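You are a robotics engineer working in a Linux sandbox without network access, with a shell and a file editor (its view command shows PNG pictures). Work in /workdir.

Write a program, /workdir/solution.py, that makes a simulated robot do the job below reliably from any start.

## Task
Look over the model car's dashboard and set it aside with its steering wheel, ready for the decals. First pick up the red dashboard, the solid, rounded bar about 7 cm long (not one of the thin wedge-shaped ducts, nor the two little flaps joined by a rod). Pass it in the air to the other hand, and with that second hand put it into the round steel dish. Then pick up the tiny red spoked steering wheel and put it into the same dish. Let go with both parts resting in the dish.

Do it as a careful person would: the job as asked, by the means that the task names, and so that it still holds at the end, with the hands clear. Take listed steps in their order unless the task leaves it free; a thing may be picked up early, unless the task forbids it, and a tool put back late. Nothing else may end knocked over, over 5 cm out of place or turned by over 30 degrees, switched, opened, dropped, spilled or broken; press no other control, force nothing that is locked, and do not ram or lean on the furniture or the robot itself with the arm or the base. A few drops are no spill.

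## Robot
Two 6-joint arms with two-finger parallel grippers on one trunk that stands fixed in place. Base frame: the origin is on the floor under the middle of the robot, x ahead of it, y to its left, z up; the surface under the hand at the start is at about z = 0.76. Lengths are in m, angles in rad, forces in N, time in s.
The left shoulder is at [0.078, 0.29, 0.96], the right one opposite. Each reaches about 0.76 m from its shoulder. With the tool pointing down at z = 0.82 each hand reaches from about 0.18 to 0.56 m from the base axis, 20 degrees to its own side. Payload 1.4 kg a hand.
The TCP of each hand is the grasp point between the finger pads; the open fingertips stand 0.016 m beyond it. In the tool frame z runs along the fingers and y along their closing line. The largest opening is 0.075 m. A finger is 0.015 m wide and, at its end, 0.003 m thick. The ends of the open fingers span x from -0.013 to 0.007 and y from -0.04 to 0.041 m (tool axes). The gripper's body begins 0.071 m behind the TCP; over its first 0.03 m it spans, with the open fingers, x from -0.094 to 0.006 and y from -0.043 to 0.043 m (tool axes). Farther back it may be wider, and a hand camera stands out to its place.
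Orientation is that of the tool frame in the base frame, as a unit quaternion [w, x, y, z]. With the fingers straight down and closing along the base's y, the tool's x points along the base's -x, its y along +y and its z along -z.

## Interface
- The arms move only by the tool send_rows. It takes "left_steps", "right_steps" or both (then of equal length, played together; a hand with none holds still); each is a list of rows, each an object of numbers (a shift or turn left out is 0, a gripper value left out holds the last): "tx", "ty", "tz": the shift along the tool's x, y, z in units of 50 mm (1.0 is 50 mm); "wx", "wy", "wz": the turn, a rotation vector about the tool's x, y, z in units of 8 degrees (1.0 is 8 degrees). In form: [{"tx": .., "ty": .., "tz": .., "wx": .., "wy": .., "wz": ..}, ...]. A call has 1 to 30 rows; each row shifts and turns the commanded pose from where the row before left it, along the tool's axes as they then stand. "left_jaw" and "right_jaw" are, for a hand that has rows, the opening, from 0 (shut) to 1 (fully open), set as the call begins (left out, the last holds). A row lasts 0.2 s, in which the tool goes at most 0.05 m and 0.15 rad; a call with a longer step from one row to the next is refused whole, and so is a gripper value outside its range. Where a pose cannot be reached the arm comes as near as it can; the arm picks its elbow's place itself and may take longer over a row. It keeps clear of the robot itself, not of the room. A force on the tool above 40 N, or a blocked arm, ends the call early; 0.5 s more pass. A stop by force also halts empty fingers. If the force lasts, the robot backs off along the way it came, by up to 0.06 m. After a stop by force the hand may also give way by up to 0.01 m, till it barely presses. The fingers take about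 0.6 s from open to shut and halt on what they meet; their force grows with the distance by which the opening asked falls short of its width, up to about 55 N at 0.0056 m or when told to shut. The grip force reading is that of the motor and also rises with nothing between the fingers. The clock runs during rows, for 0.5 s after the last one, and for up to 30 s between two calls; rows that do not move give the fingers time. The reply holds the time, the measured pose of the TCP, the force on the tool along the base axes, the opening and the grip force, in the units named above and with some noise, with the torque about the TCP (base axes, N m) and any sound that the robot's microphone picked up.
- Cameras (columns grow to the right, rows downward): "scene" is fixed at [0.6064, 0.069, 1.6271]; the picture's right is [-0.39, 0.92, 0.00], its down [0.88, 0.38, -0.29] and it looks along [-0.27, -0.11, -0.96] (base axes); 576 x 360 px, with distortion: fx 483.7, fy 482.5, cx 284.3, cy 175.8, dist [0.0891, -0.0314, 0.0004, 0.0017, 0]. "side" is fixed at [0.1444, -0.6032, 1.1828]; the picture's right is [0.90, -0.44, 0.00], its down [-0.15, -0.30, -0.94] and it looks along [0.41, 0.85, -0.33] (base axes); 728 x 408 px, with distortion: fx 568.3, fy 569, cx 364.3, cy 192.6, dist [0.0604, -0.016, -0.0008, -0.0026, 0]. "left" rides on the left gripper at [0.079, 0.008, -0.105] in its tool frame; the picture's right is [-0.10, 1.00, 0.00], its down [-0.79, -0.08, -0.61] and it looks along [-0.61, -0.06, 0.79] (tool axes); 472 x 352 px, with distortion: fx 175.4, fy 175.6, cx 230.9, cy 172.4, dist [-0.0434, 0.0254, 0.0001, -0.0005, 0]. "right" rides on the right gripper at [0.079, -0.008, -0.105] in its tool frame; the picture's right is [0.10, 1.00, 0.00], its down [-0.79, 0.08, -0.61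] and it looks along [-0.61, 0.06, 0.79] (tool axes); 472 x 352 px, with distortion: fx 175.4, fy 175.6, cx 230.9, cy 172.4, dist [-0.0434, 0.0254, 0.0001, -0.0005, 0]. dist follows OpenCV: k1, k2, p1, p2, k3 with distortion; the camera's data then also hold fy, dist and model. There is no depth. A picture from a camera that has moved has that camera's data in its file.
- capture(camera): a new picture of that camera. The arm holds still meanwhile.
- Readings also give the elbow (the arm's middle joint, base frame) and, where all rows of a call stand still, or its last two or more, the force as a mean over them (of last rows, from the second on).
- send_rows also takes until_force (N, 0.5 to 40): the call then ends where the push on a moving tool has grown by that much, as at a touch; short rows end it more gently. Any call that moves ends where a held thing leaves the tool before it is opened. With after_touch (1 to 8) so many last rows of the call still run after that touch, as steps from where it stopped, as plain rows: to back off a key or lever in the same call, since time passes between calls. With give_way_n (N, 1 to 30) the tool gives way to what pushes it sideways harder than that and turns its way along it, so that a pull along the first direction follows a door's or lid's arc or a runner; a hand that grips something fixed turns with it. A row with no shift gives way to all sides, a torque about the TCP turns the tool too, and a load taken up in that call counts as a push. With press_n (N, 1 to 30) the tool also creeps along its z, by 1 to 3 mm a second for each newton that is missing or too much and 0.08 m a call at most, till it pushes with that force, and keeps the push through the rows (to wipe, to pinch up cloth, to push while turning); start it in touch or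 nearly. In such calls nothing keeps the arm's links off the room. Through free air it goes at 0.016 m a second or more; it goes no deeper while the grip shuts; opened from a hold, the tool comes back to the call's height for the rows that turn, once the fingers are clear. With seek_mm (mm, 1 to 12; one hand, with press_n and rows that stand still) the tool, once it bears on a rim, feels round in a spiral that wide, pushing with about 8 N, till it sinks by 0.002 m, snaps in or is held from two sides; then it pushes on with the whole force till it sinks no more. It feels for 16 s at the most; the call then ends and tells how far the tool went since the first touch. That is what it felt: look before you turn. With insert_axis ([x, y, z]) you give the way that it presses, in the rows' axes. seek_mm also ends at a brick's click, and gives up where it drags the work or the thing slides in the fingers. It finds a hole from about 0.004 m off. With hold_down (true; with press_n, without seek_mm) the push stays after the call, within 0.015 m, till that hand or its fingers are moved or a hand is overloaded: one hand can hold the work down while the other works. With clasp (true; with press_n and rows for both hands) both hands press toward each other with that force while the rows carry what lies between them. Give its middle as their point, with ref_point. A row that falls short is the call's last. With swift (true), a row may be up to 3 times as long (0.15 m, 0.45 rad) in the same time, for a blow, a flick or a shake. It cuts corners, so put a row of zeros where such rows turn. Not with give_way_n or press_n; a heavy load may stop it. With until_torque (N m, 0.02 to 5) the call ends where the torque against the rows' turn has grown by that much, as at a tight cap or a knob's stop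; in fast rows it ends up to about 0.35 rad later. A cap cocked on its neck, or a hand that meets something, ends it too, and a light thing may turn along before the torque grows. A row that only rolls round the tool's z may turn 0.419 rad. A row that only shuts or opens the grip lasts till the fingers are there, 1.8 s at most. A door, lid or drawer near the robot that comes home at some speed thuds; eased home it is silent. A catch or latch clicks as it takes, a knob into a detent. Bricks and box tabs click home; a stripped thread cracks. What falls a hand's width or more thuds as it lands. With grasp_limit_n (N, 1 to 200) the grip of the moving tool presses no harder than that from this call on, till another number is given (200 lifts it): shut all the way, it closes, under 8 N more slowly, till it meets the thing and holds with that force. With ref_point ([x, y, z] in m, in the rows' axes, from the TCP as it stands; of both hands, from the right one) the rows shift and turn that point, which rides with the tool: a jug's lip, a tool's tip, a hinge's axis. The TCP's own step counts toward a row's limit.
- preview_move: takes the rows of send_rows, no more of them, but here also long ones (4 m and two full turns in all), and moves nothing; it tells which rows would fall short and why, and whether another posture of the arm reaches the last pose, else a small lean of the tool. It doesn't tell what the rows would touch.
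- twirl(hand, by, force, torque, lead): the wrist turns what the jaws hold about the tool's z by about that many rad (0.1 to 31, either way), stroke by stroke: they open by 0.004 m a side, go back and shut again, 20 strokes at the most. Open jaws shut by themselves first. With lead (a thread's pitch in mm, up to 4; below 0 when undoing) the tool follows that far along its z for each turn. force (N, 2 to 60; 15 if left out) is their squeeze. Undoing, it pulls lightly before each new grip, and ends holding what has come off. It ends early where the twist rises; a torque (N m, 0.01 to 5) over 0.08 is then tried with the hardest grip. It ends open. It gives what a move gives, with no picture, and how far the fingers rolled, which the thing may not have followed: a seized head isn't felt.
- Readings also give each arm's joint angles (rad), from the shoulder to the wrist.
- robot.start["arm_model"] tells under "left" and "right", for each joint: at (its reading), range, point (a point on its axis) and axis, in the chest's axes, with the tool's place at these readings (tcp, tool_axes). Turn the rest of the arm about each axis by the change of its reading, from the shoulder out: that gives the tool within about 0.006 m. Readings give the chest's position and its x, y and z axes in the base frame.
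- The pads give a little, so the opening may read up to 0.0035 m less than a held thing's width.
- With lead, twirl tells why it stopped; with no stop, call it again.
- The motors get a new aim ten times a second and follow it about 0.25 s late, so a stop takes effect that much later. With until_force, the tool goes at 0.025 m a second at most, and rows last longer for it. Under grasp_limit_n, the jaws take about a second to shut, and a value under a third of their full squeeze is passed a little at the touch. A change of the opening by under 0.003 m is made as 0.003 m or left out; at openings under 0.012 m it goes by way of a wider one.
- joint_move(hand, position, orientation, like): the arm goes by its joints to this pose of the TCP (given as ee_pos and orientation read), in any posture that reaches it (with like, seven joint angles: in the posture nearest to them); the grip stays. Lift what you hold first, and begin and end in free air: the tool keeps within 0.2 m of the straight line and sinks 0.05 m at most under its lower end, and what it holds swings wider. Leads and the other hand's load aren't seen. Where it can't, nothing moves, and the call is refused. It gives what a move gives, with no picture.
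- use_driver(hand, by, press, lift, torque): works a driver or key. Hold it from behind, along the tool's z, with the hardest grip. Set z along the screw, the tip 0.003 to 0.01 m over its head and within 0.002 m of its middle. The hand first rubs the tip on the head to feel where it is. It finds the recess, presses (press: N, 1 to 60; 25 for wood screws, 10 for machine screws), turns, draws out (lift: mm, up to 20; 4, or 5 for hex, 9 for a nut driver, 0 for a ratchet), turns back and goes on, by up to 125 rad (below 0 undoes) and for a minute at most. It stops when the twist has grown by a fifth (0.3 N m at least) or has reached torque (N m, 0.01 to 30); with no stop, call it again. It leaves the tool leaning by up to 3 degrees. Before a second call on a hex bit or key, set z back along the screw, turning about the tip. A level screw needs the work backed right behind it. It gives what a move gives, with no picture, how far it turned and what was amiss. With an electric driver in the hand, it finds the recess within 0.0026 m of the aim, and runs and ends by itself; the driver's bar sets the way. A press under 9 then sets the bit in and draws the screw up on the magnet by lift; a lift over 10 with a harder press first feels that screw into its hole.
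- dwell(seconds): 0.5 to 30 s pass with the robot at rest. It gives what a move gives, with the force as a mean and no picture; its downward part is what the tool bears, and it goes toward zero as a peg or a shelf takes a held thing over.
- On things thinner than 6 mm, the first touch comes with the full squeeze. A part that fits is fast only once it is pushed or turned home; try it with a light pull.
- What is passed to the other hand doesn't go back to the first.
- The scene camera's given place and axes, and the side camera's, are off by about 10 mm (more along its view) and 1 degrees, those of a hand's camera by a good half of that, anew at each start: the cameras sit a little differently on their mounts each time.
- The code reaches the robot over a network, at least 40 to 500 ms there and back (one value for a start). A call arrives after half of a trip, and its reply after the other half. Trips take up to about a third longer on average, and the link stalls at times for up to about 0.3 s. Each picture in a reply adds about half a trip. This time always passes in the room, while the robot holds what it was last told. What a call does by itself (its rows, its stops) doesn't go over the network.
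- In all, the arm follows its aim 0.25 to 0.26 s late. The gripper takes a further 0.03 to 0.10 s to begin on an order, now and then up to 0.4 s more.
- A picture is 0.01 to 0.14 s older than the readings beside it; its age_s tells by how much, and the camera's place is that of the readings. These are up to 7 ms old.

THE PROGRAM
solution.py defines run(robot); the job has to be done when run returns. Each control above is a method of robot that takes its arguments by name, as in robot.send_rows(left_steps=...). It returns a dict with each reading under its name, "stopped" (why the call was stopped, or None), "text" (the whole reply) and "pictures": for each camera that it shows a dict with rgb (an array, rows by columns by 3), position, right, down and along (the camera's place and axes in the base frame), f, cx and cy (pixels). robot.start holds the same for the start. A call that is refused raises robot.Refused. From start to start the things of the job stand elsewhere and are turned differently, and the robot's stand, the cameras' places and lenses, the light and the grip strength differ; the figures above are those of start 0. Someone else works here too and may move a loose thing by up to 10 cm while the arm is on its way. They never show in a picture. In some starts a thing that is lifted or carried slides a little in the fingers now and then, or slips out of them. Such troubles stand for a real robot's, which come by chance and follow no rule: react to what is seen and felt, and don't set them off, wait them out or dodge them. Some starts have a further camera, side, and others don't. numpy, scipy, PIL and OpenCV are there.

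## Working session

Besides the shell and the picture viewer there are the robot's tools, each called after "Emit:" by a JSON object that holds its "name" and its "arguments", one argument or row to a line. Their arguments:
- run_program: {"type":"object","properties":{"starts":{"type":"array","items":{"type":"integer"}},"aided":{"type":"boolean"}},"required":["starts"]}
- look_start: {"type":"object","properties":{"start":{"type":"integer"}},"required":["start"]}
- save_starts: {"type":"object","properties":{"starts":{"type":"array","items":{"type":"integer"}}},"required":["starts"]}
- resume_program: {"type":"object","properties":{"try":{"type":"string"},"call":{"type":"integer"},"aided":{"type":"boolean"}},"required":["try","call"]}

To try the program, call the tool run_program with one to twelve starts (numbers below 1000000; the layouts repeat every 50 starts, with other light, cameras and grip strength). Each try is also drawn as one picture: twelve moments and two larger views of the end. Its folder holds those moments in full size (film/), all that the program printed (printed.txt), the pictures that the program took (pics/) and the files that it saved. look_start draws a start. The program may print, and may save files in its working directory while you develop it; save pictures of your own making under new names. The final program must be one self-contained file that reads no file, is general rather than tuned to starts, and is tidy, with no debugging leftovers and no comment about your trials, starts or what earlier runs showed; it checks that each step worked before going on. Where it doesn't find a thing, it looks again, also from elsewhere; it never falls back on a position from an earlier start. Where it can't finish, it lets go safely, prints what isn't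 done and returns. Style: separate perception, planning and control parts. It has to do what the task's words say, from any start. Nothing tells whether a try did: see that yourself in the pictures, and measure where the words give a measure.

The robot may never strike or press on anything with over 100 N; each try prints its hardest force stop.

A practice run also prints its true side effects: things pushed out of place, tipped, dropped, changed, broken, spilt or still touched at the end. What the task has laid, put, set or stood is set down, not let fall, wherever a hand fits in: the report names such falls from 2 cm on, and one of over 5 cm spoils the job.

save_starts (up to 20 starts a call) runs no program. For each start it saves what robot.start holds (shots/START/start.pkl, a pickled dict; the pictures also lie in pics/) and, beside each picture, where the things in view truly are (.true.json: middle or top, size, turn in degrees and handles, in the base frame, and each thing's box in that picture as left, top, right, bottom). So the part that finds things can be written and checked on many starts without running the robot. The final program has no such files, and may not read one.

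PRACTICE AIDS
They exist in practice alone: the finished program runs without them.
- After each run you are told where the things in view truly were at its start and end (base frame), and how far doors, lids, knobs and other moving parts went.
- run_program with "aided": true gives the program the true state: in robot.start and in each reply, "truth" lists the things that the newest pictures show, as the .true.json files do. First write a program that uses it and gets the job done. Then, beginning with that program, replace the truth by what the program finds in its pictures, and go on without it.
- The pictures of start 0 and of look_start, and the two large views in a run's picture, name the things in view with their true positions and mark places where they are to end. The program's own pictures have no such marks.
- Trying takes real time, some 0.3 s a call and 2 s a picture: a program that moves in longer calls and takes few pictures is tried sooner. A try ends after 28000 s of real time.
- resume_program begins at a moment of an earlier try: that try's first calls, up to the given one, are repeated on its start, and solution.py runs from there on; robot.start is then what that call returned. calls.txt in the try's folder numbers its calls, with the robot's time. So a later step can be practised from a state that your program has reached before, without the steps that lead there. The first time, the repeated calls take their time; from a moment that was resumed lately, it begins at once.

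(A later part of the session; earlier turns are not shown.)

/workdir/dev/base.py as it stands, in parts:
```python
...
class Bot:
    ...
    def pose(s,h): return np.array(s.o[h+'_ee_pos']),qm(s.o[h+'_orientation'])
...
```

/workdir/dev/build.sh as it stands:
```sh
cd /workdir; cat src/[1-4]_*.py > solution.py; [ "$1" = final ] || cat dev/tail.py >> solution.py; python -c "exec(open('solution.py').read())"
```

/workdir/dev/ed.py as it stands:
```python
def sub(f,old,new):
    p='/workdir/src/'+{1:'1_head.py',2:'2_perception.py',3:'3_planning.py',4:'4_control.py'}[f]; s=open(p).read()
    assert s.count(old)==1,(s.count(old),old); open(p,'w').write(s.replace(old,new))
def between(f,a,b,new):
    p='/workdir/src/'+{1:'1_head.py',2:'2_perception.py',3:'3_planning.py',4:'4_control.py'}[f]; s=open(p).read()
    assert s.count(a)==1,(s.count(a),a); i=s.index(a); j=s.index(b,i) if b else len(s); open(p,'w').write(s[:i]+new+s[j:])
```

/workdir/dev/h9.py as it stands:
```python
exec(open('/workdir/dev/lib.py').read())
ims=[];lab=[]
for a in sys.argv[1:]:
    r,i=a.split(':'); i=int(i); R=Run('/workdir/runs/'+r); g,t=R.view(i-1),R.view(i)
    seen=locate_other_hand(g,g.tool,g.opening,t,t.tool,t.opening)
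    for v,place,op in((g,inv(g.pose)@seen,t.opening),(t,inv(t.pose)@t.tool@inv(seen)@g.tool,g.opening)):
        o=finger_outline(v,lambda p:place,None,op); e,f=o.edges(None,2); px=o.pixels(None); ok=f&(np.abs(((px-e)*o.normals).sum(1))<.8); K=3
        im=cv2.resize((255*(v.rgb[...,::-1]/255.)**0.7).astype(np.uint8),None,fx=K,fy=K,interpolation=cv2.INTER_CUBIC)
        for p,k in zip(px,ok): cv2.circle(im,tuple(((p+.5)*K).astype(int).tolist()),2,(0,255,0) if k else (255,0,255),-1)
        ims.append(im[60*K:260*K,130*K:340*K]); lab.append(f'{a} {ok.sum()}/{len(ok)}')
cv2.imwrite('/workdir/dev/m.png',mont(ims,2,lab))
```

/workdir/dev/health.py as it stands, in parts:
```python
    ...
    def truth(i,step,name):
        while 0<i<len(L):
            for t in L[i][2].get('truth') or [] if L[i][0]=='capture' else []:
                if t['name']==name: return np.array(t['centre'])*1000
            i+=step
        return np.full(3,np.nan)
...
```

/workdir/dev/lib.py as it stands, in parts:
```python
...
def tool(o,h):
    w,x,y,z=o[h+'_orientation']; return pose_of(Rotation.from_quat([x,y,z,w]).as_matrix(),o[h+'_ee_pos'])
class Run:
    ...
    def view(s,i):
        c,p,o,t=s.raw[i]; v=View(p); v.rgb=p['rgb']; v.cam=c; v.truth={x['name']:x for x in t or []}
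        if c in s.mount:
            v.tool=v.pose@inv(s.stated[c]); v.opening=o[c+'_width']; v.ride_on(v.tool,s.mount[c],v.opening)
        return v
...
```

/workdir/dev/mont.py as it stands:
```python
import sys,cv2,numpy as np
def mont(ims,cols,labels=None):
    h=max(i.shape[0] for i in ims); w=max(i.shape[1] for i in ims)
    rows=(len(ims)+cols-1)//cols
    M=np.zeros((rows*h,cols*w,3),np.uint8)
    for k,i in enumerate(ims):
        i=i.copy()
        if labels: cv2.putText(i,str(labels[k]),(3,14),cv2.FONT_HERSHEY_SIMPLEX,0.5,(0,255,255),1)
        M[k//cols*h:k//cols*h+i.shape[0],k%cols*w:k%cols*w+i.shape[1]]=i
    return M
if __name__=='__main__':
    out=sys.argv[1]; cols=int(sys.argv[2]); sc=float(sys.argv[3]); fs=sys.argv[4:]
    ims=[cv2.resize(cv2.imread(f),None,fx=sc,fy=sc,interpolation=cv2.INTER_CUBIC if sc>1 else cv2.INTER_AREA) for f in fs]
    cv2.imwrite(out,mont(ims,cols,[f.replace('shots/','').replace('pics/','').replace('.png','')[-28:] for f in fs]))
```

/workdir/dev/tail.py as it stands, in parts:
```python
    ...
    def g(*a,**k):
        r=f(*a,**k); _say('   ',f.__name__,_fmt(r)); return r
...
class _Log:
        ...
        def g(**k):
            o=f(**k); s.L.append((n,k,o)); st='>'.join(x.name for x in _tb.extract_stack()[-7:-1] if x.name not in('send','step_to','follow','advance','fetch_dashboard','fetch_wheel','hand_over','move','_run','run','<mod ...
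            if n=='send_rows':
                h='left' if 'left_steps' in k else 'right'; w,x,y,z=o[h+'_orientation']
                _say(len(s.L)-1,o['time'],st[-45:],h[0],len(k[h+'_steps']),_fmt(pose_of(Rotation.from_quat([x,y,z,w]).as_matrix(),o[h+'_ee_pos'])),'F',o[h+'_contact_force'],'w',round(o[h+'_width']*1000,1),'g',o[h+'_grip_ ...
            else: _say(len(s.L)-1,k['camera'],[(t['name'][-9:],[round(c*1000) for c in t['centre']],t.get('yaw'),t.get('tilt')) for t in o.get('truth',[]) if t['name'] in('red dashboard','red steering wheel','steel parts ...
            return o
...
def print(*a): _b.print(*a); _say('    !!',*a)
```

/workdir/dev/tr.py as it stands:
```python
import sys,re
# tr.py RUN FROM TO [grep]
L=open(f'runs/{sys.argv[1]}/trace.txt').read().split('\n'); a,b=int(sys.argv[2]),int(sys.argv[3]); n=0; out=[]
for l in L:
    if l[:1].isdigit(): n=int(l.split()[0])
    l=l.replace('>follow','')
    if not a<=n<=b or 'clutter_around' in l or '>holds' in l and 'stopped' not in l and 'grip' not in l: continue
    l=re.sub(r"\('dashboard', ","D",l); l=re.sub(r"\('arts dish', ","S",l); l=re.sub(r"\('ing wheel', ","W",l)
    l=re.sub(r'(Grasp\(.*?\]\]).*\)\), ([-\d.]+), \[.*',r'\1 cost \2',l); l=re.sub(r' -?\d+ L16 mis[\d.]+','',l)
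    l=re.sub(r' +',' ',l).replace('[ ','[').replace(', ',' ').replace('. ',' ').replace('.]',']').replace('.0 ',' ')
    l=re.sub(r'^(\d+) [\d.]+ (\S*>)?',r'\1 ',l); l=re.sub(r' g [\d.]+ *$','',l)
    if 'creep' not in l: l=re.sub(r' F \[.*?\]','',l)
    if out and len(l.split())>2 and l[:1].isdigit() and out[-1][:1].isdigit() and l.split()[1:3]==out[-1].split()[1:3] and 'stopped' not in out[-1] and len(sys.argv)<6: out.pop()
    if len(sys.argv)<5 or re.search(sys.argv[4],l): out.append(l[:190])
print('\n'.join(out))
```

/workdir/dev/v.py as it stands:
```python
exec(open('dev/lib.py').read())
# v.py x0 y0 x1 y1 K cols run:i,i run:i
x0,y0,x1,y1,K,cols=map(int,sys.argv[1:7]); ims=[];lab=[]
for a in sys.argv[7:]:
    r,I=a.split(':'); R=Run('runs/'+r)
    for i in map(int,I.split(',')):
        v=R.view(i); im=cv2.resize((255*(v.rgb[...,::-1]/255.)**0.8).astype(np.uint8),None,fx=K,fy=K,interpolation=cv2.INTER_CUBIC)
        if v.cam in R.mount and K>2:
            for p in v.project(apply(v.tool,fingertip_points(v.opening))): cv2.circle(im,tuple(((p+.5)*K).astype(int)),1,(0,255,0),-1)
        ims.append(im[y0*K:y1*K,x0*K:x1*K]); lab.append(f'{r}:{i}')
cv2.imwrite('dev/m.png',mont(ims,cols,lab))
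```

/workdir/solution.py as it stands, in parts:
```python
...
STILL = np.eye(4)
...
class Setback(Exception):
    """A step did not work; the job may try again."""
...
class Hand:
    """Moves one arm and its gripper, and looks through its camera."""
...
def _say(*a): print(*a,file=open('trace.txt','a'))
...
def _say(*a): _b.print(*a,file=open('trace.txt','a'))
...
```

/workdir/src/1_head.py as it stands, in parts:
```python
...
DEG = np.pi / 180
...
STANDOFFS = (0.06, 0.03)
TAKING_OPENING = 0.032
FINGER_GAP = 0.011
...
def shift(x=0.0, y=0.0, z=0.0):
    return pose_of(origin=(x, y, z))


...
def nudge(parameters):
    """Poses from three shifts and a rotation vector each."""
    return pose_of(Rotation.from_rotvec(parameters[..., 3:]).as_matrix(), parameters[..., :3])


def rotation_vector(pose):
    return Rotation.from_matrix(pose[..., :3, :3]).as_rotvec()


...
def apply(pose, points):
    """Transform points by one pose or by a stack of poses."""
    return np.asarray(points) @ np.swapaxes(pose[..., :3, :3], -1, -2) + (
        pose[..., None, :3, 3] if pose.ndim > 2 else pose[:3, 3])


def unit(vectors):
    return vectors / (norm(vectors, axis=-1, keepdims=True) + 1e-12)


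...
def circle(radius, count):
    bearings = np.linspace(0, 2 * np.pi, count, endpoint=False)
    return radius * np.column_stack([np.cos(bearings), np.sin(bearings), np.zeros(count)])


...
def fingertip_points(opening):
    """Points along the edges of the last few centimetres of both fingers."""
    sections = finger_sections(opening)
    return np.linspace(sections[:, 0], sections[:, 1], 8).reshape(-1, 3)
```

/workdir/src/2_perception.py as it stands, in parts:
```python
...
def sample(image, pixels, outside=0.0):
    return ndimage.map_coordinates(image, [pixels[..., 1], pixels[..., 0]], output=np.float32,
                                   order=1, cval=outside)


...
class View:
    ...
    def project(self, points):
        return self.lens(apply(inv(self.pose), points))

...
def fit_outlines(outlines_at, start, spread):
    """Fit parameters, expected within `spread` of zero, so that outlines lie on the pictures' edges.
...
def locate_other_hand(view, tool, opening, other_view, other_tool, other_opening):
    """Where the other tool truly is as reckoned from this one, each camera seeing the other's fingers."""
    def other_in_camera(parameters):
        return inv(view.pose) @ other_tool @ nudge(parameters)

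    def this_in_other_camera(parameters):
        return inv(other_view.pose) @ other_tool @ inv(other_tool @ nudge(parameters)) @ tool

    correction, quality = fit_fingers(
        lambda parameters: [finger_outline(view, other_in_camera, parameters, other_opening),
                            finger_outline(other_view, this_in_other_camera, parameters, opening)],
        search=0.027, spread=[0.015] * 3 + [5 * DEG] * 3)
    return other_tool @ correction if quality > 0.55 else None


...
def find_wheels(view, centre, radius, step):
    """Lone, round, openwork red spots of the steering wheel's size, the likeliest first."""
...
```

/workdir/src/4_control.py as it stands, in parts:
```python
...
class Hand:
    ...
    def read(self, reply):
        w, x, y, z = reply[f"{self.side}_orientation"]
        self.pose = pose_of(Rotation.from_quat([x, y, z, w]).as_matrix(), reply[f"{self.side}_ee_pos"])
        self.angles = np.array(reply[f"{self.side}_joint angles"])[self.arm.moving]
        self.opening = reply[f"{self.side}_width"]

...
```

View /workdir/dev/m.png

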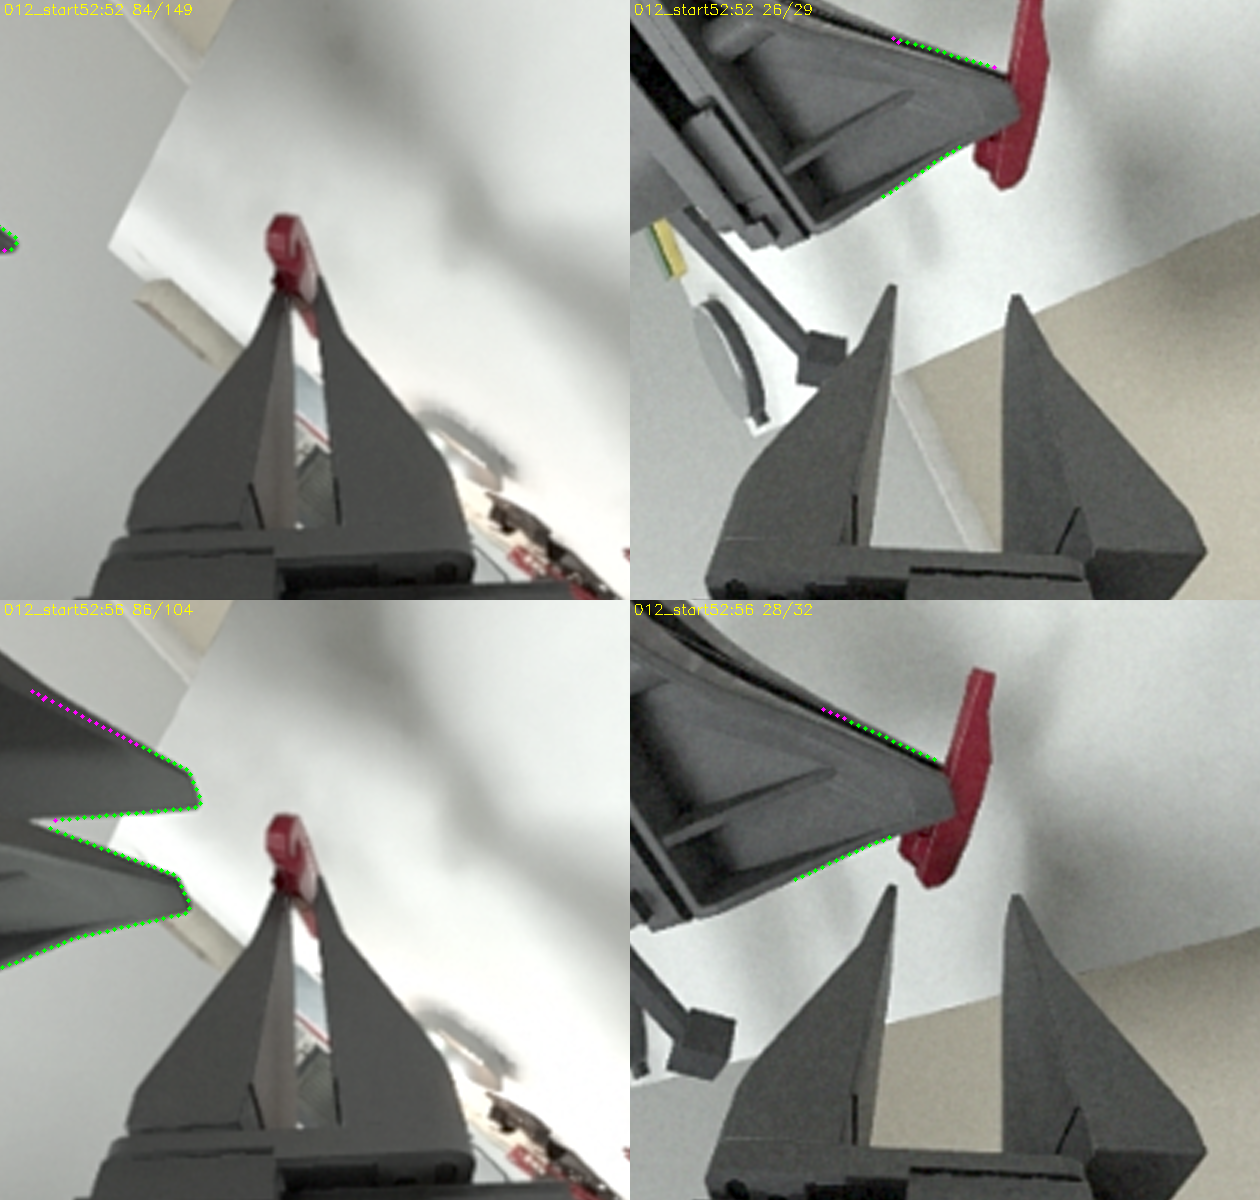

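```bash
cd /workdir && sed -i 's/im\[60\*K:260\*K,130\*K:340\*K\]/im[0:200*K,0:210*K] if v is g else im[30*K:230*K,130*K:340*K]/' dev/h9.py; python dev/h9.py 012_start52:52; cat > dev/h10.py <<'E'
# quality of right fits against that of fits that start too far off to be right
exec(open('/workdir/dev/lib.py').read())
import re
_ff=fit_fingers; Q=[]
def fit_fingers(*a,**k):
    r=_ff(*a,**k); Q.append(r); return r
rng=np.random.default_rng(0)
for r in sys.argv[1:]:
    n=0; idx=[]
    for l in open(f'{r}/trace.txt'):
        if l[0].isdigit(): n=int(l.split()[0])
        elif 'locate_other_hand' in l: idx.append(n)
    R=Run(r); i=idx[0]; g,t=R.view(i-1),R.view(i); locate_other_hand(g,g.tool,g.opening,t,t.tool,t.opening); c,q=Q[-1]; o=[]
    for k in range(3):
        d=shift(*unit(rng.normal(size=3))*.07); t2=R.view(i); t2.pose=d@t2.pose
        locate_other_hand(g,g.tool,g.opening,t2,d@t.tool,t.opening); o.append(f'{Q[-1][1]:.2f}@{norm((d@t.tool@Q[-1][0]-t.tool@c)[:3,3])*1000:.0f}')
    print(r[5:],(c[:3,3]*1000).round(),np.degrees(rotation_vector(c)).round(),round(q,2),*o)
E
python dev/h10.py runs/01[012]*
```

```text
010_start10 [-6.  8. -5.] [1. 3. 3.] 0.88 0.35@58 0.32@54 0.00@95
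010_start11 [ 1.  2. -9.] [-1.  0. -2.] 0.88 0.61@33 0.36@27 0.56@126
010_start12 [-10.  -4.  11.] [-0.  3. -2.] 0.97 1.00@87 0.60@70 0.51@59
010_start13 [  0.  -2. -14.] [ 0.  2. -3.] 0.87 0.58@63 0.42@61 0.14@34
010_start14 [ 4. 11.  7.] [-4.  2. -2.] 0.9 0.46@89 0.21@102 0.11@39
010_start15 [-0.  2. -0.] [ 0. -1.  2.] 0.78 0.29@41 0.35@52 0.25@57
011_start16 [-10.  -5.  -4.] [-0.  4. -2.] 0.88 0.27@53 0.11@102 0.42@37
011_start17 [-0. 13. -7.] [-1.  1. -0.] 0.88 1.00@97 0.14@62 0.39@36
011_start18 [ 1. -5.  1.] [-0. -2.  1.] 0.83 0.31@65 0.63@51 0.65@4
011_start19 [  9.  11. -12.] [ 7. -1. -6.] 0.88 0.11@49 0.33@30 0.53@57
011_start56 [-0. -6.  2.] [-2. -1. -2.] 0.85 0.55@43 0.31@31 0.37@30
011_start65 [ 2.  2. -1.] [-0. -1.  2.] 0.72 0.35@52 0.51@77 0.41@80
012_start50 [ 5.  4. -0.] [-2.  1.  6.] 0.84 1.00@99 0.32@29 0.42@26
012_start51 [-11.   3. -10.] [ 8.  1. -1.] 0.76 0.32@32 0.41@108 0.25@68
012_start52 [-14. -15. -13.] [ 3. -6.  3.] 0.6 0.32@36 0.46@66 0.32@41
012_start53 [-3. 12. -5.] [-1.  2. -8.] 0.9 0.20@49 1.00@88 0.14@47
012_start54 [-15. -21.  -5.] [ 0.  1. -4.] 0.85 0.12@84 0.46@35 0.16@72
012_start55 [ 5.  4. -2.] [-0.  2. -4.] 0.86 0.35@48 0.28@43 1.00@93
012_start57 [-3.  5.  2.] [-1.  3.  0.] 0.88 0.28@79 0.35@30 0.08@68
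012_start58 [ 1.  1. -1.] [-1. -4. -2.] 0.85 0.56@12 0.15@78 0.42@97
```

View /workdir/dev/m.png

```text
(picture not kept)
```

```bash
cd /workdir && cat > dev/h11.py <<'E'
exec(open('/workdir/dev/lib.py').read())
import re
_so=search_outlines; Q=[]
def search_outlines(oa,c,s):
    p,q=_so(oa,c,s); n=sum(len(o.points) for o in oa(p)); p2,q2=fit_outlines(oa,p,s); Q.append((nudge(p) if len(p)==6 else None,q,n,q2)); return p,q
rng=np.random.default_rng(0); G=[];B=[]
for r in sys.argv[1:]:
    n=0; idx=[]
    for l in open(f'{r}/trace.txt'):
        if l[0].isdigit(): n=int(l.split()[0])
        elif 'locate_other_hand' in l: idx.append(n)
    R=Run(r)
    for s,i in enumerate(idx[:3]):
        g,t=R.view(i-1),R.view(i); locate_other_hand(g,g.tool,g.opening,t,t.tool,t.opening); c,q,n,q2=Q[-1]; G.append((s,q,n,q*n,q2))
        d=shift(*unit(rng.normal(size=3))*.07); t2=R.view(i); t2.pose=d@t2.pose
        locate_other_hand(g,g.tool,g.opening,t2,d@t.tool,t.opening); e=norm((d@t.tool@Q[-1][0]-t.tool@c)[:3,3]); _,q,n,q2=Q[-1]
        if e>.012: B.append((s,q,n,q*n,q2))
G,B=np.array(G),np.array(B)
for s in range(3): print(s,np.percentile(G[G[:,0]==s][:,1:],[0,10,50],axis=0).round(2).tolist())
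print(B[np.argsort(-B[:,3])][:8].round(2))
E
python dev/h11.py runs/01[012]*
```

```text
0 [[0.6, 100.0, 90.0, 0.59], [0.75, 110.0, 98.72, 0.73], [0.86, 128.5, 108.0, 0.85]]
1 [[0.76, 106.0, 100.85, 0.74], [0.8, 115.8, 103.06, 0.78], [0.88, 132.5, 113.94, 0.87]]
2 [[0.72, 93.0, 71.72, 0.7], [0.74, 94.0, 75.7, 0.72], [0.83, 109.5, 92.32, 0.83]]
[[  0.     1.   128.   128.     0.99]
 [  1.     0.5  218.   109.     0.48]
 [  1.     0.6  168.   100.     0.62]
 [  2.     0.56 163.    92.     0.56]
 [  0.     0.61 148.    91.     0.61]
 [  2.     0.52 174.    90.     0.6 ]
 [  1.     0.44 189.    82.44   0.45]
 [  0.     0.32 260.    82.21   0.31]]
```

```bash
cd /workdir && python - <<'E'
exec(open('/workdir/dev/ed.py').read())
sub(2,'''        search=0.027, spread=[0.015] * 3 + [5 * DEG] * 3)
    return other_tool @ correction if quality > 0.55 else None''','''        search=0.030, spread=[0.015] * 3 + [5 * DEG] * 3)
    plausible = norm(correction[:3, 3]) < 0.05 and norm(rotation_vector(correction)) < 18 * DEG
    return other_tool @ correction if quality > 0.5 and plausible else None''')
sub(1,'TAKING_OPENING = 0.032','TAKING_OPENING = 0.034')
E
sh dev/build.sh; for r in 005_start0 006_start0 008_start2; do grep -B3 -m1 "left the tool\|slipped" runs/$r/trace.txt | cut -c1-210; echo; done
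```

```text
    plan_dashboard_grasp Grasp([[499.2  77.3 777.2] ypr[162.  15. 180.]], 0.0403, Load([[18.7  0.   8.2] ypr[ 0. 15.  0.]], (0.0670, 0.0183, 0.0080)), 0.6030)
27 35.8 stow_dashboard>pick_up>grip>set_opening l 1 [[499.3  76.3 777.4] ypr[ 162.   15. -180.]] F [0.7, 1.6, 3.1] w 18.3 g 16.3  
28 36.9 stow_dashboard>pick_up>grip>holds l 2 [[499.3  76.3 777.6] ypr[ 162.   15. -180.]] F [1.7, -0.3, 0.0] w 18.0 g 16.3  
29 38.9 stow_dashboard>pick_up>rise>move l 3 [[498.4  76.6 814.3] ypr[162.  15. 180.]] F [-0.5, 0.6, 0.3] w 0.9 g 0.0 stopped in row 3 (left hand): the held thing left the tool; the commanded pose is now the me

105 capture {'camera': 'right'} [('dashboard', [0.41, 0.041, 0.828], 148.0, 43), ('arts dish', [0.586, -0.059, 0.768], 66.0, 0), ('ing wheel', [0.491, -0.034, 0.762], -2.0, 0)]
    locate_other_hand [[385.9  53.5 840.6] ypr[ -39.    1. -135.]]
    measure_held_bar None
106 183.2 park>travel l 30 [[355.7 183.8 881.8] ypr[ 165.    5. -152.]] F [0.7, -0.3, 0.5] w 0.0 g 27.7 stopped in row 13 (left hand): the held thing left the tool; the commanded pose is now the measured one 

503 939.5 finish>clear_away>creep r 5 [[ 398.5 -237.6  780.9] ypr[ 180.   -0. -180.]] F [-0.6, -0.6, 2.1] w 16.0 g 5.4  
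504 941.1 finish>clear_away>creep r 5 [[ 398.8 -237.2  778.5] ypr[ 180.   -0. -180.]] F [0.1, -0.6, 1.6] w 16.0 g 4.9  
505 942.8 finish>clear_away>creep r 5 [[ 398.4 -237.   776.7] ypr[ 180.   -0. -180.]] F [-1.6, -0.7, 3.5] w 16.0 g 5.4  
506 944.7 finish>clear_away>creep r 5 [[ 398.7 -240.4  776.4] ypr[-180.   -0. -179.]] F [0.2, -0.1, -0.5] w 0.6 g 0.2 stopped in row 5 (right hand): the held thing left the tool; the commanded pose is now the m
```

```bash
cd /workdir && cat > dev/fault.py <<'E'
_send=Hand.send; _todo={'giver':.6,'taker':.45,'wheel':.45}
def _faulty(self,steps,**k):
    st=[x.name for x in _tb.extract_stack()]
    if self.load and 'travel' in st and 'rise' not in st and len(steps)>9:
        key='giver' if 'hand_over' in st else 'wheel' if self.load.size[0]<.03 else 'taker'
        if key in _todo:
            _send(self,steps[:int(_todo.pop(key)*(len(steps)-3))]); _say('    !! injected',key)
            _send(self,[STILL],**{self.side+'_jaw':.45}); _send(self,[STILL],**{self.side+'_jaw':0.})
            self.aim=self.pose; raise Setback('test drop '+key)
    return _send(self,steps,**k)
Hand.send=_faulty
E
sh dev/build.sh; cat dev/fault.py >> solution.py
```

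```text
(no output)
```

Emit:
{"name": "run_program", "arguments": {
  "starts": [59,60,62,63],
  "aided": true
}}

```text
start 59: the program ran to its end; ended at 975 s after 402 calls; force stops 0; side effects: none; picture: runs/013_start59/film.png
truly, at the start (base frame, m): red dashboard middle [0.502, 0.091, 0.765], turned -176.0 degrees; steel parts dish middle [0.588, -0.095, 0.768], turned 126.0 degrees; red steering wheel middle [0.477, -0.154, 0.762], turned 36.0 degrees; grey sanding stick middle [0.565, 0.45, 0.762], turned -86.0 degrees; tweezers leaf middle [0.551, -0.25, 0.763], turned to -0.0 degrees (shut 0.0, open 4.0); steel tweezers middle [0.556, -0.25, 0.764], turned -90.0 degrees; turntable button middle [0.311, 0.84, 0.776], slid to -0.0 (shut 0.0, open 0.002)
truly, at the end (base frame, m): red dashboard middle [0.594, -0.087, 0.77], turned -68.0 degrees; steel parts dish middle [0.586, -0.089, 0.768], turned 128.0 degrees; red steering wheel middle [0.54, -0.095, 0.762], turned -43.0 degrees; tweezers leaf middle [0.551, -0.25, 0.763], turned to -0.0 degrees (shut 0.0, open 4.0); steel tweezers middle [0.556, -0.25, 0.764], turned -90.0 degrees; open kit box middle [0.485, -0.715, 0.784], turned 180.0 degrees; red body shell middle [0.445, -0.761, 0.782], turned -92.0 degrees; clear window piece middle [0.538, -0.689, 0.767], turned -170.0 degrees
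truly, parts that move: tweezers leaf turns from 0 (shut) to 4 (open) degrees: -0 at the start, -0 to -0 on the way, -0 at the end; turntable button slides from 0 (shut) to 2 (open) mm: -0 at the start, -0 to -0 on the way, -0 at the end
Setback: test drop giver.
Setback: test drop taker.
Setback: test drop wheel.
Setback: the part is not where it was seen.
Setback: the part is not where it was seen.
Setback: the part is not where it was seen.
Setback: the part is not where it was seen.
Setback: the steering wheel was not found.
Setback: the part is not where it was seen.
Not done: putting the steering wheel into the dish.

start 60: the program ran to its end; ended at 618 s after 293 calls; force stops 0; side effects: none; picture: runs/013_start60/film.png
truly, at the start (base frame, m): red dashboard middle [0.452, 0.204, 0.765], turned 79.0 degrees; steel parts dish middle [0.567, -0.036, 0.768], turned -83.0 degrees; red steering wheel middle [0.483, -0.036, 0.762], turned 99.0 degrees; red cabin tub middle [0.606, 0.102, 0.771], turned -70.0 degrees; steel tweezers middle [0.556, -0.25, 0.764], turned -90.0 degrees; tweezers leaf middle [0.551, -0.25, 0.763], turned to -0.0 degrees (shut 0.0, open 4.0); grey sanding stick middle [0.565, 0.45, 0.762], turned -86.0 degrees; red car seat middle [0.725, 0.251, 0.771], turned -150.0 degrees; left-hand red intake duct middle [0.747, 0.215, 0.765], turned -52.0 degrees
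truly, at the end (base frame, m): red dashboard middle [0.566, -0.035, 0.768], turned -48.0 degrees; steel parts dish middle [0.564, -0.036, 0.768], turned -83.0 degrees; red steering wheel middle [0.558, -0.047, 0.769], turned -156.0 degrees; grey sanding stick middle [0.565, 0.45, 0.762], turned -86.0 degrees; tweezers leaf middle [0.551, -0.25, 0.763], turned to -0.0 degrees (shut 0.0, open 4.0); steel tweezers middle [0.556, -0.25, 0.764], turned -90.0 degrees; open kit box middle [0.485, -0.715, 0.784], turned 180.0 degrees; red body shell middle [0.445, -0.761, 0.782], turned -92.0 degrees; rear silver model wheel middle [0.513, -0.737, 0.767], turned -90.0 degrees; rear model tyre middle [0.513, -0.737, 0.767], turned -90.0 degrees
truly, parts that move: tweezers leaf turns from 0 (shut) to 4 (open) degrees: -0 at the start, -0 to -0 on the way, -0 at the end
Setback: test drop giver.
Setback: test drop taker.
Setback: test drop wheel.
Both parts lie in the dish.

start 62: the program ran to its end; ended at 1001 s after 466 calls; force stops 0; side effects: none; picture: runs/013_start62/film.png
truly, at the start (base frame, m): red dashboard middle [0.54, 0.059, 0.765], turned -112.0 degrees; steel parts dish middle [0.615, -0.089, 0.768], turned 47.0 degrees; red steering wheel middle [0.521, -0.234, 0.762], turned -31.0 degrees; tweezers leaf middle [0.601, -0.3, 0.763], turned to -0.0 degrees (shut 0.0, open 4.0); steel tweezers middle [0.606, -0.3, 0.764], turned -90.0 degrees; grey sanding stick middle [0.615, 0.4, 0.762], turned -86.0 degrees; turntable button middle [0.361, 0.79, 0.776], slid to -0.0 (shut 0.0, open 0.002)
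truly, at the end (base frame, m): red dashboard middle [0.617, -0.088, 0.773], turned 111.0 degrees; steel parts dish middle [0.614, -0.089, 0.768], turned 47.0 degrees; red steering wheel middle [0.625, -0.169, 0.762], turned -46.0 degrees; grey sanding stick middle [0.615, 0.4, 0.762], turned -86.0 degrees; tweezers leaf middle [0.601, -0.3, 0.763], turned to -0.0 degrees (shut 0.0, open 4.0); steel tweezers middle [0.606, -0.3, 0.764], turned -90.0 degrees
truly, parts that move: tweezers leaf turns from 0 (shut) to 4 (open) degrees: -0 at the start, -0 to -0 on the way, -0 at the end; turntable button slides from 0 (shut) to 2 (open) mm: -0 at the start, -0 to -0 on the way, -0 at the end
Setback: test drop giver.
Setback: test drop taker.
Setback: test drop wheel.
Setback: the fingers shut on nothing.
Setback: the fingers shut on nothing.
Setback: the fingers shut on nothing.
Setback: the fingers shut on nothing.
Setback: the fingers shut on nothing.
Not done: putting the steering wheel into the dish.

start 63: the program ran to its end; ended at 709 s after 301 calls; force stops 0; side effects: none; picture: runs/013_start63/film.png
truly, at the start (base frame, m): red dashboard middle [0.498, 0.152, 0.765], turned 2.0 degrees; steel parts dish middle [0.639, -0.066, 0.768], turned 67.0 degrees; red steering wheel middle [0.473, -0.094, 0.762], turned 165.0 degrees; tweezers leaf middle [0.601, -0.25, 0.763], turned to -0.0 degrees (shut 0.0, open 4.0); steel tweezers middle [0.606, -0.25, 0.764], turned -90.0 degrees; grey sanding stick middle [0.615, 0.45, 0.762], turned -86.0 degrees; turntable button middle [0.361, 0.84, 0.776], slid to -0.0 (shut 0.0, open 0.002)
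truly, at the end (base frame, m): red dashboard middle [0.63, -0.068, 0.768], turned -72.0 degrees; steel parts dish middle [0.63, -0.068, 0.768], turned 71.0 degrees; red steering wheel middle [0.612, -0.078, 0.766], turned -114.0 degrees; grey sanding stick middle [0.615, 0.45, 0.762], turned -86.0 degrees; tweezers leaf middle [0.601, -0.25, 0.763], turned to -0.0 degrees (shut 0.0, open 4.0); steel tweezers middle [0.606, -0.25, 0.764], turned -90.0 degrees; red body shell middle [0.495, -0.761, 0.782], turned -92.0 degrees; open kit box middle [0.535, -0.715, 0.784], turned 180.0 degrees
truly, parts that move: tweezers leaf turns from 0 (shut) to 4 (open) degrees: -0 at the start, -0 to -0 on the way, -0 at the end; turntable button slides from 0 (shut) to 2 (open) mm: -0 at the start, -0 to -0 on the way, -0 at the end
Setback: test drop giver.
Setback: test drop taker.
Setback: test drop wheel.
Both parts lie in the dish.
```

```bash
cd /workdir && sh dev/build.sh; awk '/^[0-9]/{n=$1} /!!/{print n,$0}' runs/013_start62/trace.txt | tail -8; awk '/^[0-9]/{n=$1} /!!/{print n,$0}' runs/013_start59/trace.txt | tail -8; a=$(awk '/^[0-9]/{n=$1} /test drop wheel/{print n}' runs/013_start62/trace.txt); b=$(awk '/^[0-9]/{n=$1} /shut on nothing/{print n; exit}' runs/013_start62/trace.txt); python dev/tr.py 013_start62 $((a+10)) $b . all | tail -42
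```

```text
238     !! injected wheel
240     !! Setback: test drop wheel.
276     !! Setback: the fingers shut on nothing.
334     !! Setback: the fingers shut on nothing.
377     !! Setback: the fingers shut on nothing.
420     !! Setback: the fingers shut on nothing.
462     !! Setback: the fingers shut on nothing.
466     !! Not done: putting the steering wheel into the dish.
232     !! Setback: test drop wheel.
255     !! Setback: the part is not where it was seen.
283     !! Setback: the part is not where it was seen.
317     !! Setback: the part is not where it was seen.
347     !! Setback: the part is not where it was seen.
378     !! Setback: the steering wheel was not found.
400     !! Setback: the part is not where it was seen.
402     !! Not done: putting the steering wheel into the dish.
250 _faulty r 13 [[248.2 -418.3 947 ] ypr[-180 -1 180]] w 74.5
251 scene [D[617 -88 773] 111 21) S[614 -89 768] 47 0) W[599 -173 762] -51 180)]
 find_wheels (Part([608.5 -183.5] -45 L15 mis234.2))
 plan_wheel_grasp Grasp([[606.2 -183.9 777 ] ypr[-170 25 -180]] cost 8.1203
252 _faulty r 30 [[582.9 -195.2 839.5] ypr[-170 23 -179]] w 74.5
253 _faulty r 8 [[603.7 -180.4 832.7] ypr[-170 24 180]] w 74.5
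254 _faulty r 6 [[604.7 -181.4 831.5] ypr[-170 25 180]] w 74.5
255 _faulty r 6 [[604.7 -183.1 833 ] ypr[-170 24 180]] w 74.5
256 _faulty r 6 [[604.8 -183.1 833.4] ypr[-170 24 180]] w 74.5
257 _faulty r 1 [[604.9 -183.2 833.5] ypr[-170 24 180]] w 74.5
258 right [D[617 -88 773] 111 21) S[614 -89 768] 47 0) W[599 -173 762] -51 180)]
 find_wheels (Part([596 -174.5] -90 L15 mis338.9) Part([746.5 -186.5] -90 L15 mis338.9))
 plan_wheel_grasp Grasp([[593.7 -174.9 777 ] ypr[-170 25 -180]] cost 6.2850
259 _faulty r 11 [[594.3 -175.5 798.3] ypr[-170 25 -180]] w 74.5
260 _faulty r 1 [[592.3 -175.8 794.5] ypr[-170 25 -180]] w 37.4
261 right [D[617 -88 773] 111 21) S[614 -89 768] 47 0) W[599 -173 762] -51 180)]
 find_wheels (Part([593 -172.5] 116 L15 mis339.1))
262 _faulty r 6 [[590.8 -173.5 791.7] ypr[-170 25 -180]] w 37.4
263 _faulty r 5 [[591.1 -173.1 791.5] ypr[-170 25 180]] w 37.4
264 _faulty r 5 [[592.1 -172.6 790.4] ypr[-170 25 180]] w 37.4
265 _faulty r 6 [[591.9 -172.9 788.3] ypr[-170 25 180]] w 37.4
266 _faulty r 6 [[590.8 -173 786.5] ypr[-170 25 180]] w 37.4
267 _faulty r 5 [[591 -172.6 785.3] ypr[-170 25 180]] w 37.4
268 _faulty r 5 [[589.4 -173.3 779.8] ypr[-170 25 -180]] w 37.4
269 _faulty r 5 [[588.3 -173.1 776.6] ypr[-170 25 -180]] w 37.4
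270 _faulty r 6 [[588.4 -173.2 776.5] ypr[-170 25 -180]] w 37.4
271 _faulty r 5 [[588.4 -172.9 776.3] ypr[-170 25 -180]] w 37.4
272 _faulty r 5 [[588.4 -173.2 776.2] ypr[-170 24 -180]] w 37.4
273 _faulty r 6 [[588.4 -173.2 776.6] ypr[-170 24 -180]] w 37.4
274 right [D[617 -88 773] 111 21) S[614 -89 768] 47 0) W[599 -173 762] -51 180)]
 find_wheels (Part([590.5 -173 ] 90 L15 mis338.9))
275 _faulty r 1 [[589.1 -172.5 776.9] ypr[-170 25 180]] w 0
276 _faulty r 2 [[589.2 -172.5 776.9] ypr[-170 25 180]] w 0
 !! Setback: the fingers shut on nothing.
```

```bash
cd /workdir && python dev/tr.py 013_start62 277 462 'right \[|!!|plan_wheel' | sed 's/D\[.*W\[/W[/' | tail -26; python dev/tr.py 013_start59 232 318 'right \[|left \[|scene|!!|find_wh' | sed 's/D\[.*W\[/W[/; s/ -\?[0-9]* L1[0-9] mis[0-9.]*//g'; python dev/v.py 180 110 290 190 4 3 013_start62:261,274,332,375,418,460
```

```text
296 right [W[618 -177 762] -44 180)]
 plan_wheel_grasp Grasp([[611.1 -179.1 776.9] ypr[-170 30 -180]] cost 9.0580
332 right [W[618 -177 762] -44 180)]
 !! Setback: the fingers shut on nothing.
345 right [W[619 -176 762] -45 180)]
 plan_wheel_grasp Grasp([[625.1 -187.1 776.9] ypr[-170 30 -180]] cost 10.2320
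355 right [W[619 -176 762] -45 180)]
 plan_wheel_grasp Grasp([[612.1 -178.1 776.9] ypr[-170 30 -180]] cost 9.0253
360 right [W[619 -176 762] -45 180)]
 plan_wheel_grasp Grasp([[610.6 -175.6 776.9] ypr[-170 30 -180]] cost 9.0112
375 right [W[619 -176 762] -45 180)]
 !! Setback: the fingers shut on nothing.
388 right [W[622 -172 762] -45 180)]
 plan_wheel_grasp Grasp([[627.6 -182.6 776.9] ypr[-170 30 -180]] cost 10.7308
397 right [W[622 -172 762] -45 180)]
 plan_wheel_grasp Grasp([[614.6 -173.6 776.9] ypr[-170 30 -180]] cost 9.0207
418 right [W[622 -172 762] -45 180)]
 !! Setback: the fingers shut on nothing.
431 right [W[625 -169 762] -46 180)]
 plan_wheel_grasp Grasp([[631.1 -180.1 776.9] ypr[-170 30 -180]] cost 11.7498
440 right [W[625 -169 762] -46 180)]
 plan_wheel_grasp Grasp([[617.6 -171.1 776.9] ypr[-170 30 -180]] cost 9.0258
445 right [W[625 -169 762] -46 180)]
 plan_wheel_grasp Grasp([[616.6 -168.6 776.9] ypr[-170 30 -180]] cost 9.0168
460 right [W[625 -169 762] -46 180)]
 !! Setback: the fingers shut on nothing.
 !! Setback: test drop wheel.
240 right [W[540 -95 762] -43 0)]
243 scene [W[540 -95 762] -43 0)]
 find_wheels ()
246 left [W[540 -95 762] -43 0)]
 find_wheels ()
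248 left [W[540 -95 762] -43 0)]
 find_wheels (Part([529 -85]))
255 right [W[540 -95 762] -43 0)]
 find_wheels ()
 !! Setback: the part is not where it was seen.
262 right [W[540 -95 762] -43 0)]
265 scene [W[540 -95 762] -43 0)]
 find_wheels ()
268 left [W[540 -95 762] -43 0)]
 find_wheels ()
270 left [W[540 -95 762] -43 0)]
 find_wheels (Part([529 -85]))
272 left [W[540 -95 762] -43 0)]
 find_wheels ()
274 left [W[540 -95 762] -43 0)]
 find_wheels ()
278 right [W[540 -95 762] -43 0)]
 find_wheels (Part([533.5 -92 ]))
283 right [W[540 -95 762] -43 0)]
 find_wheels ()
 !! Setback: the part is not where it was seen.
291 right [W[540 -95 762] -43 0)]
294 scene [W[540 -95 762] -43 0)]
 find_wheels ()
297 left [W[540 -95 762] -43 0)]
 find_wheels ()
299 left [W[540 -95 762] -43 0)]
 find_wheels (Part([529 -85]))
301 left [W[540 -95 762] -43 0)]
 find_wheels ()
303 left [W[540 -95 762] -43 0)]
 find_wheels ()
307 right [W[540 -95 762] -43 0)]
 find_wheels (Part([533.5 -91.5]))
309 right [W[540 -95 762] -43 0)]
 find_wheels (Part([524.5 -86 ]))
311 right [W[540 -95 762] -43 0)]
 find_wheels (Part([504 -95.5]))
317 right [W[540 -95 762] -43 0)]
 find_wheels ()
 !! Setback: the part is not where it was seen.
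```

View /workdir/dev/m.png

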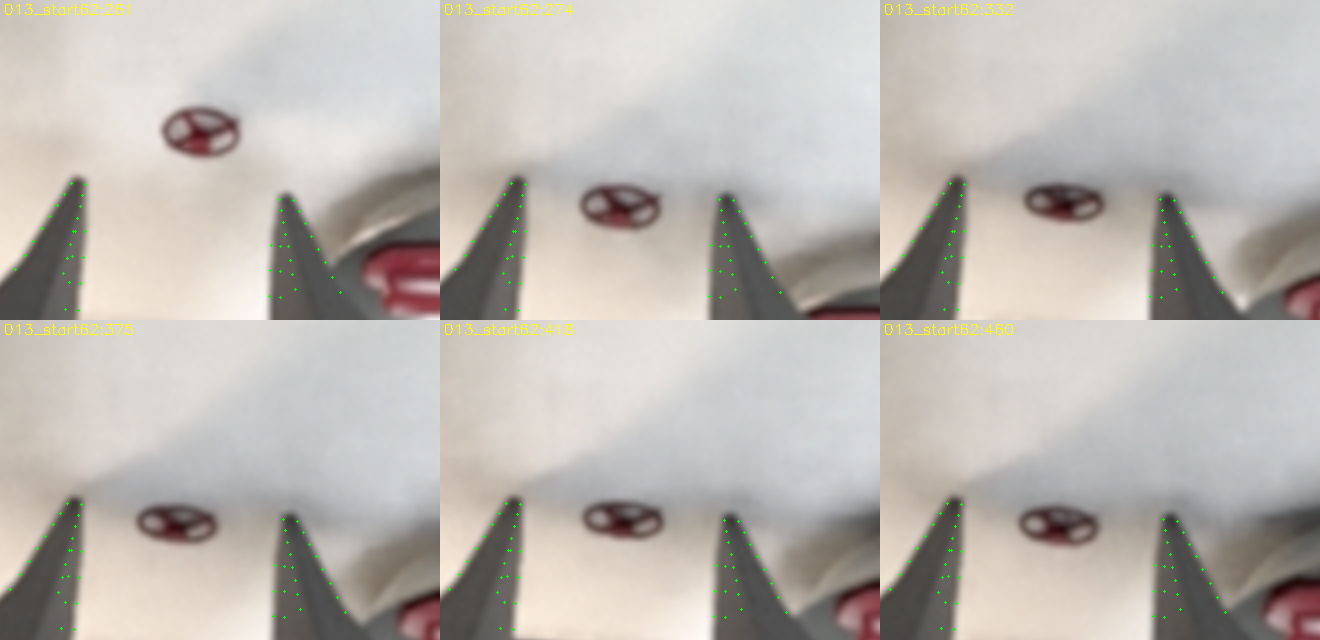

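```bash
cd /workdir && cat > dev/w6.py <<'E'
exec(open('/workdir/dev/lib.py').read())
import re
from scipy.optimize import minimize
for r in sys.argv[1:]:
    R=Run(r); L=R.L
    for i in R.raw:
        if i+1<len(L) and L[i+1][1].get('grasp_limit_n')==8:
            v=R.view(i); table=apply(v.tool,fingertip_points(v.opening))[:,2].min(); t=v.truth['red steering wheel']
            w=find_wheels(v,np.append(v.tool[:2,3],table),.04,.0005)[0]
            def f(p):
                c=np.array([*(w.centre+p[:2]/1000),table+.003]); T=[sample(v.tone,v.project(c+circle((p[2]+d)/1000,72))) for d in(-.5,.5)]
                return (T[0]-T[1]).mean()
            o=min((minimize(f,[0,0,r0],method='Nelder-Mead',options=dict(initial_simplex=np.array([0,0,r0])+np.vstack([np.zeros(3),.5*np.eye(3)]))) for r0 in(7.8,8.4)),key=lambda o:o.fun)
            el=np.degrees(np.arcsin(unit(v.pose[:3,3]-np.append(w.centre,table))[2]))
            print(r[5:],i,'tilt',t['tilt'],'elev',round(el),o.x.round(2),'size',t.get('size'),'grip',L[i+1][2][v.cam+'_width'])
E
python dev/w6.py runs/012* runs/013* runs/011_start65
```

```text
012_start50 133 tilt 0 elev 62 [0.16 0.02 8.26] size [0.017, 0.017, 0.004] grip 0.0157
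012_start51 149 tilt 0 elev 62 [ 0.06 -0.42  8.36] size [0.017, 0.017, 0.004] grip 0.016
012_start52 138 tilt 0 elev 61 [-0.09 -0.2   8.25] size [0.017, 0.017, 0.004] grip 0.0164
012_start53 125 tilt 0 elev 55 [0.29 0.07 8.37] size [0.017, 0.017, 0.004] grip 0.0162
012_start54 129 tilt 0 elev 55 [ 0.22 -0.15  8.19] size [0.017, 0.017, 0.004] grip 0.0159
012_start55 122 tilt 0 elev 48 [-0.07  0.18  8.21] size [0.017, 0.017, 0.004] grip 0.0168
012_start57 124 tilt 0 elev 63 [0.3  0.27 8.4 ] size [0.017, 0.017, 0.004] grip 0.0167
012_start58 131 tilt 0 elev 56 [ 0.14 -0.08  8.25] size [0.017, 0.017, 0.004] grip 0.0164
013_start59 223 tilt 0 elev 55 [0.14 0.45 8.18] size [0.017, 0.017, 0.004] grip 0.0165
013_start60 205 tilt 0 elev 62 [-0.16 -0.01  8.31] size [0.017, 0.017, 0.004] grip 0.0166
013_start60 255 tilt 180 elev 67 [0.02 0.02 8.35] size [0.017, 0.017, 0.004] grip 0.0155
013_start62 232 tilt 0 elev 56 [-0.02  0.13  8.27] size [0.017, 0.017, 0.004] grip 0.016
013_start62 274 tilt 180 elev 34 [-0.15  0.03  7.79] size [0.017, 0.017, 0.004] grip 0.0
013_start62 332 tilt 180 elev 28 [-0.13  0.11  7.61] size [0.017, 0.017, 0.004] grip 0.0
013_start62 375 tilt 180 elev 29 [ 0.29 -0.09  7.73] size [0.017, 0.017, 0.004] grip 0.0
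013_start62 418 tilt 180 elev 28 [-0.03  0.26  7.68] size [0.017, 0.017, 0.004] grip 0.0
013_start62 460 tilt 180 elev 29 [-0.2  -0.08  7.72] size [0.017, 0.017, 0.004] grip 0.0
013_start63 223 tilt 0 elev 52 [ 0.11 -0.12  8.14] size [0.017, 0.017, 0.004] grip 0.0163
013_start63 265 tilt 0 elev 33 [-0.08 -0.16  8.13] size [0.017, 0.017, 0.004] grip 0.0157
011_start65 136 tilt 0 elev 63 [-0.23 -0.1   8.31] size [0.017, 0.017, 0.004] grip 0.0166
```

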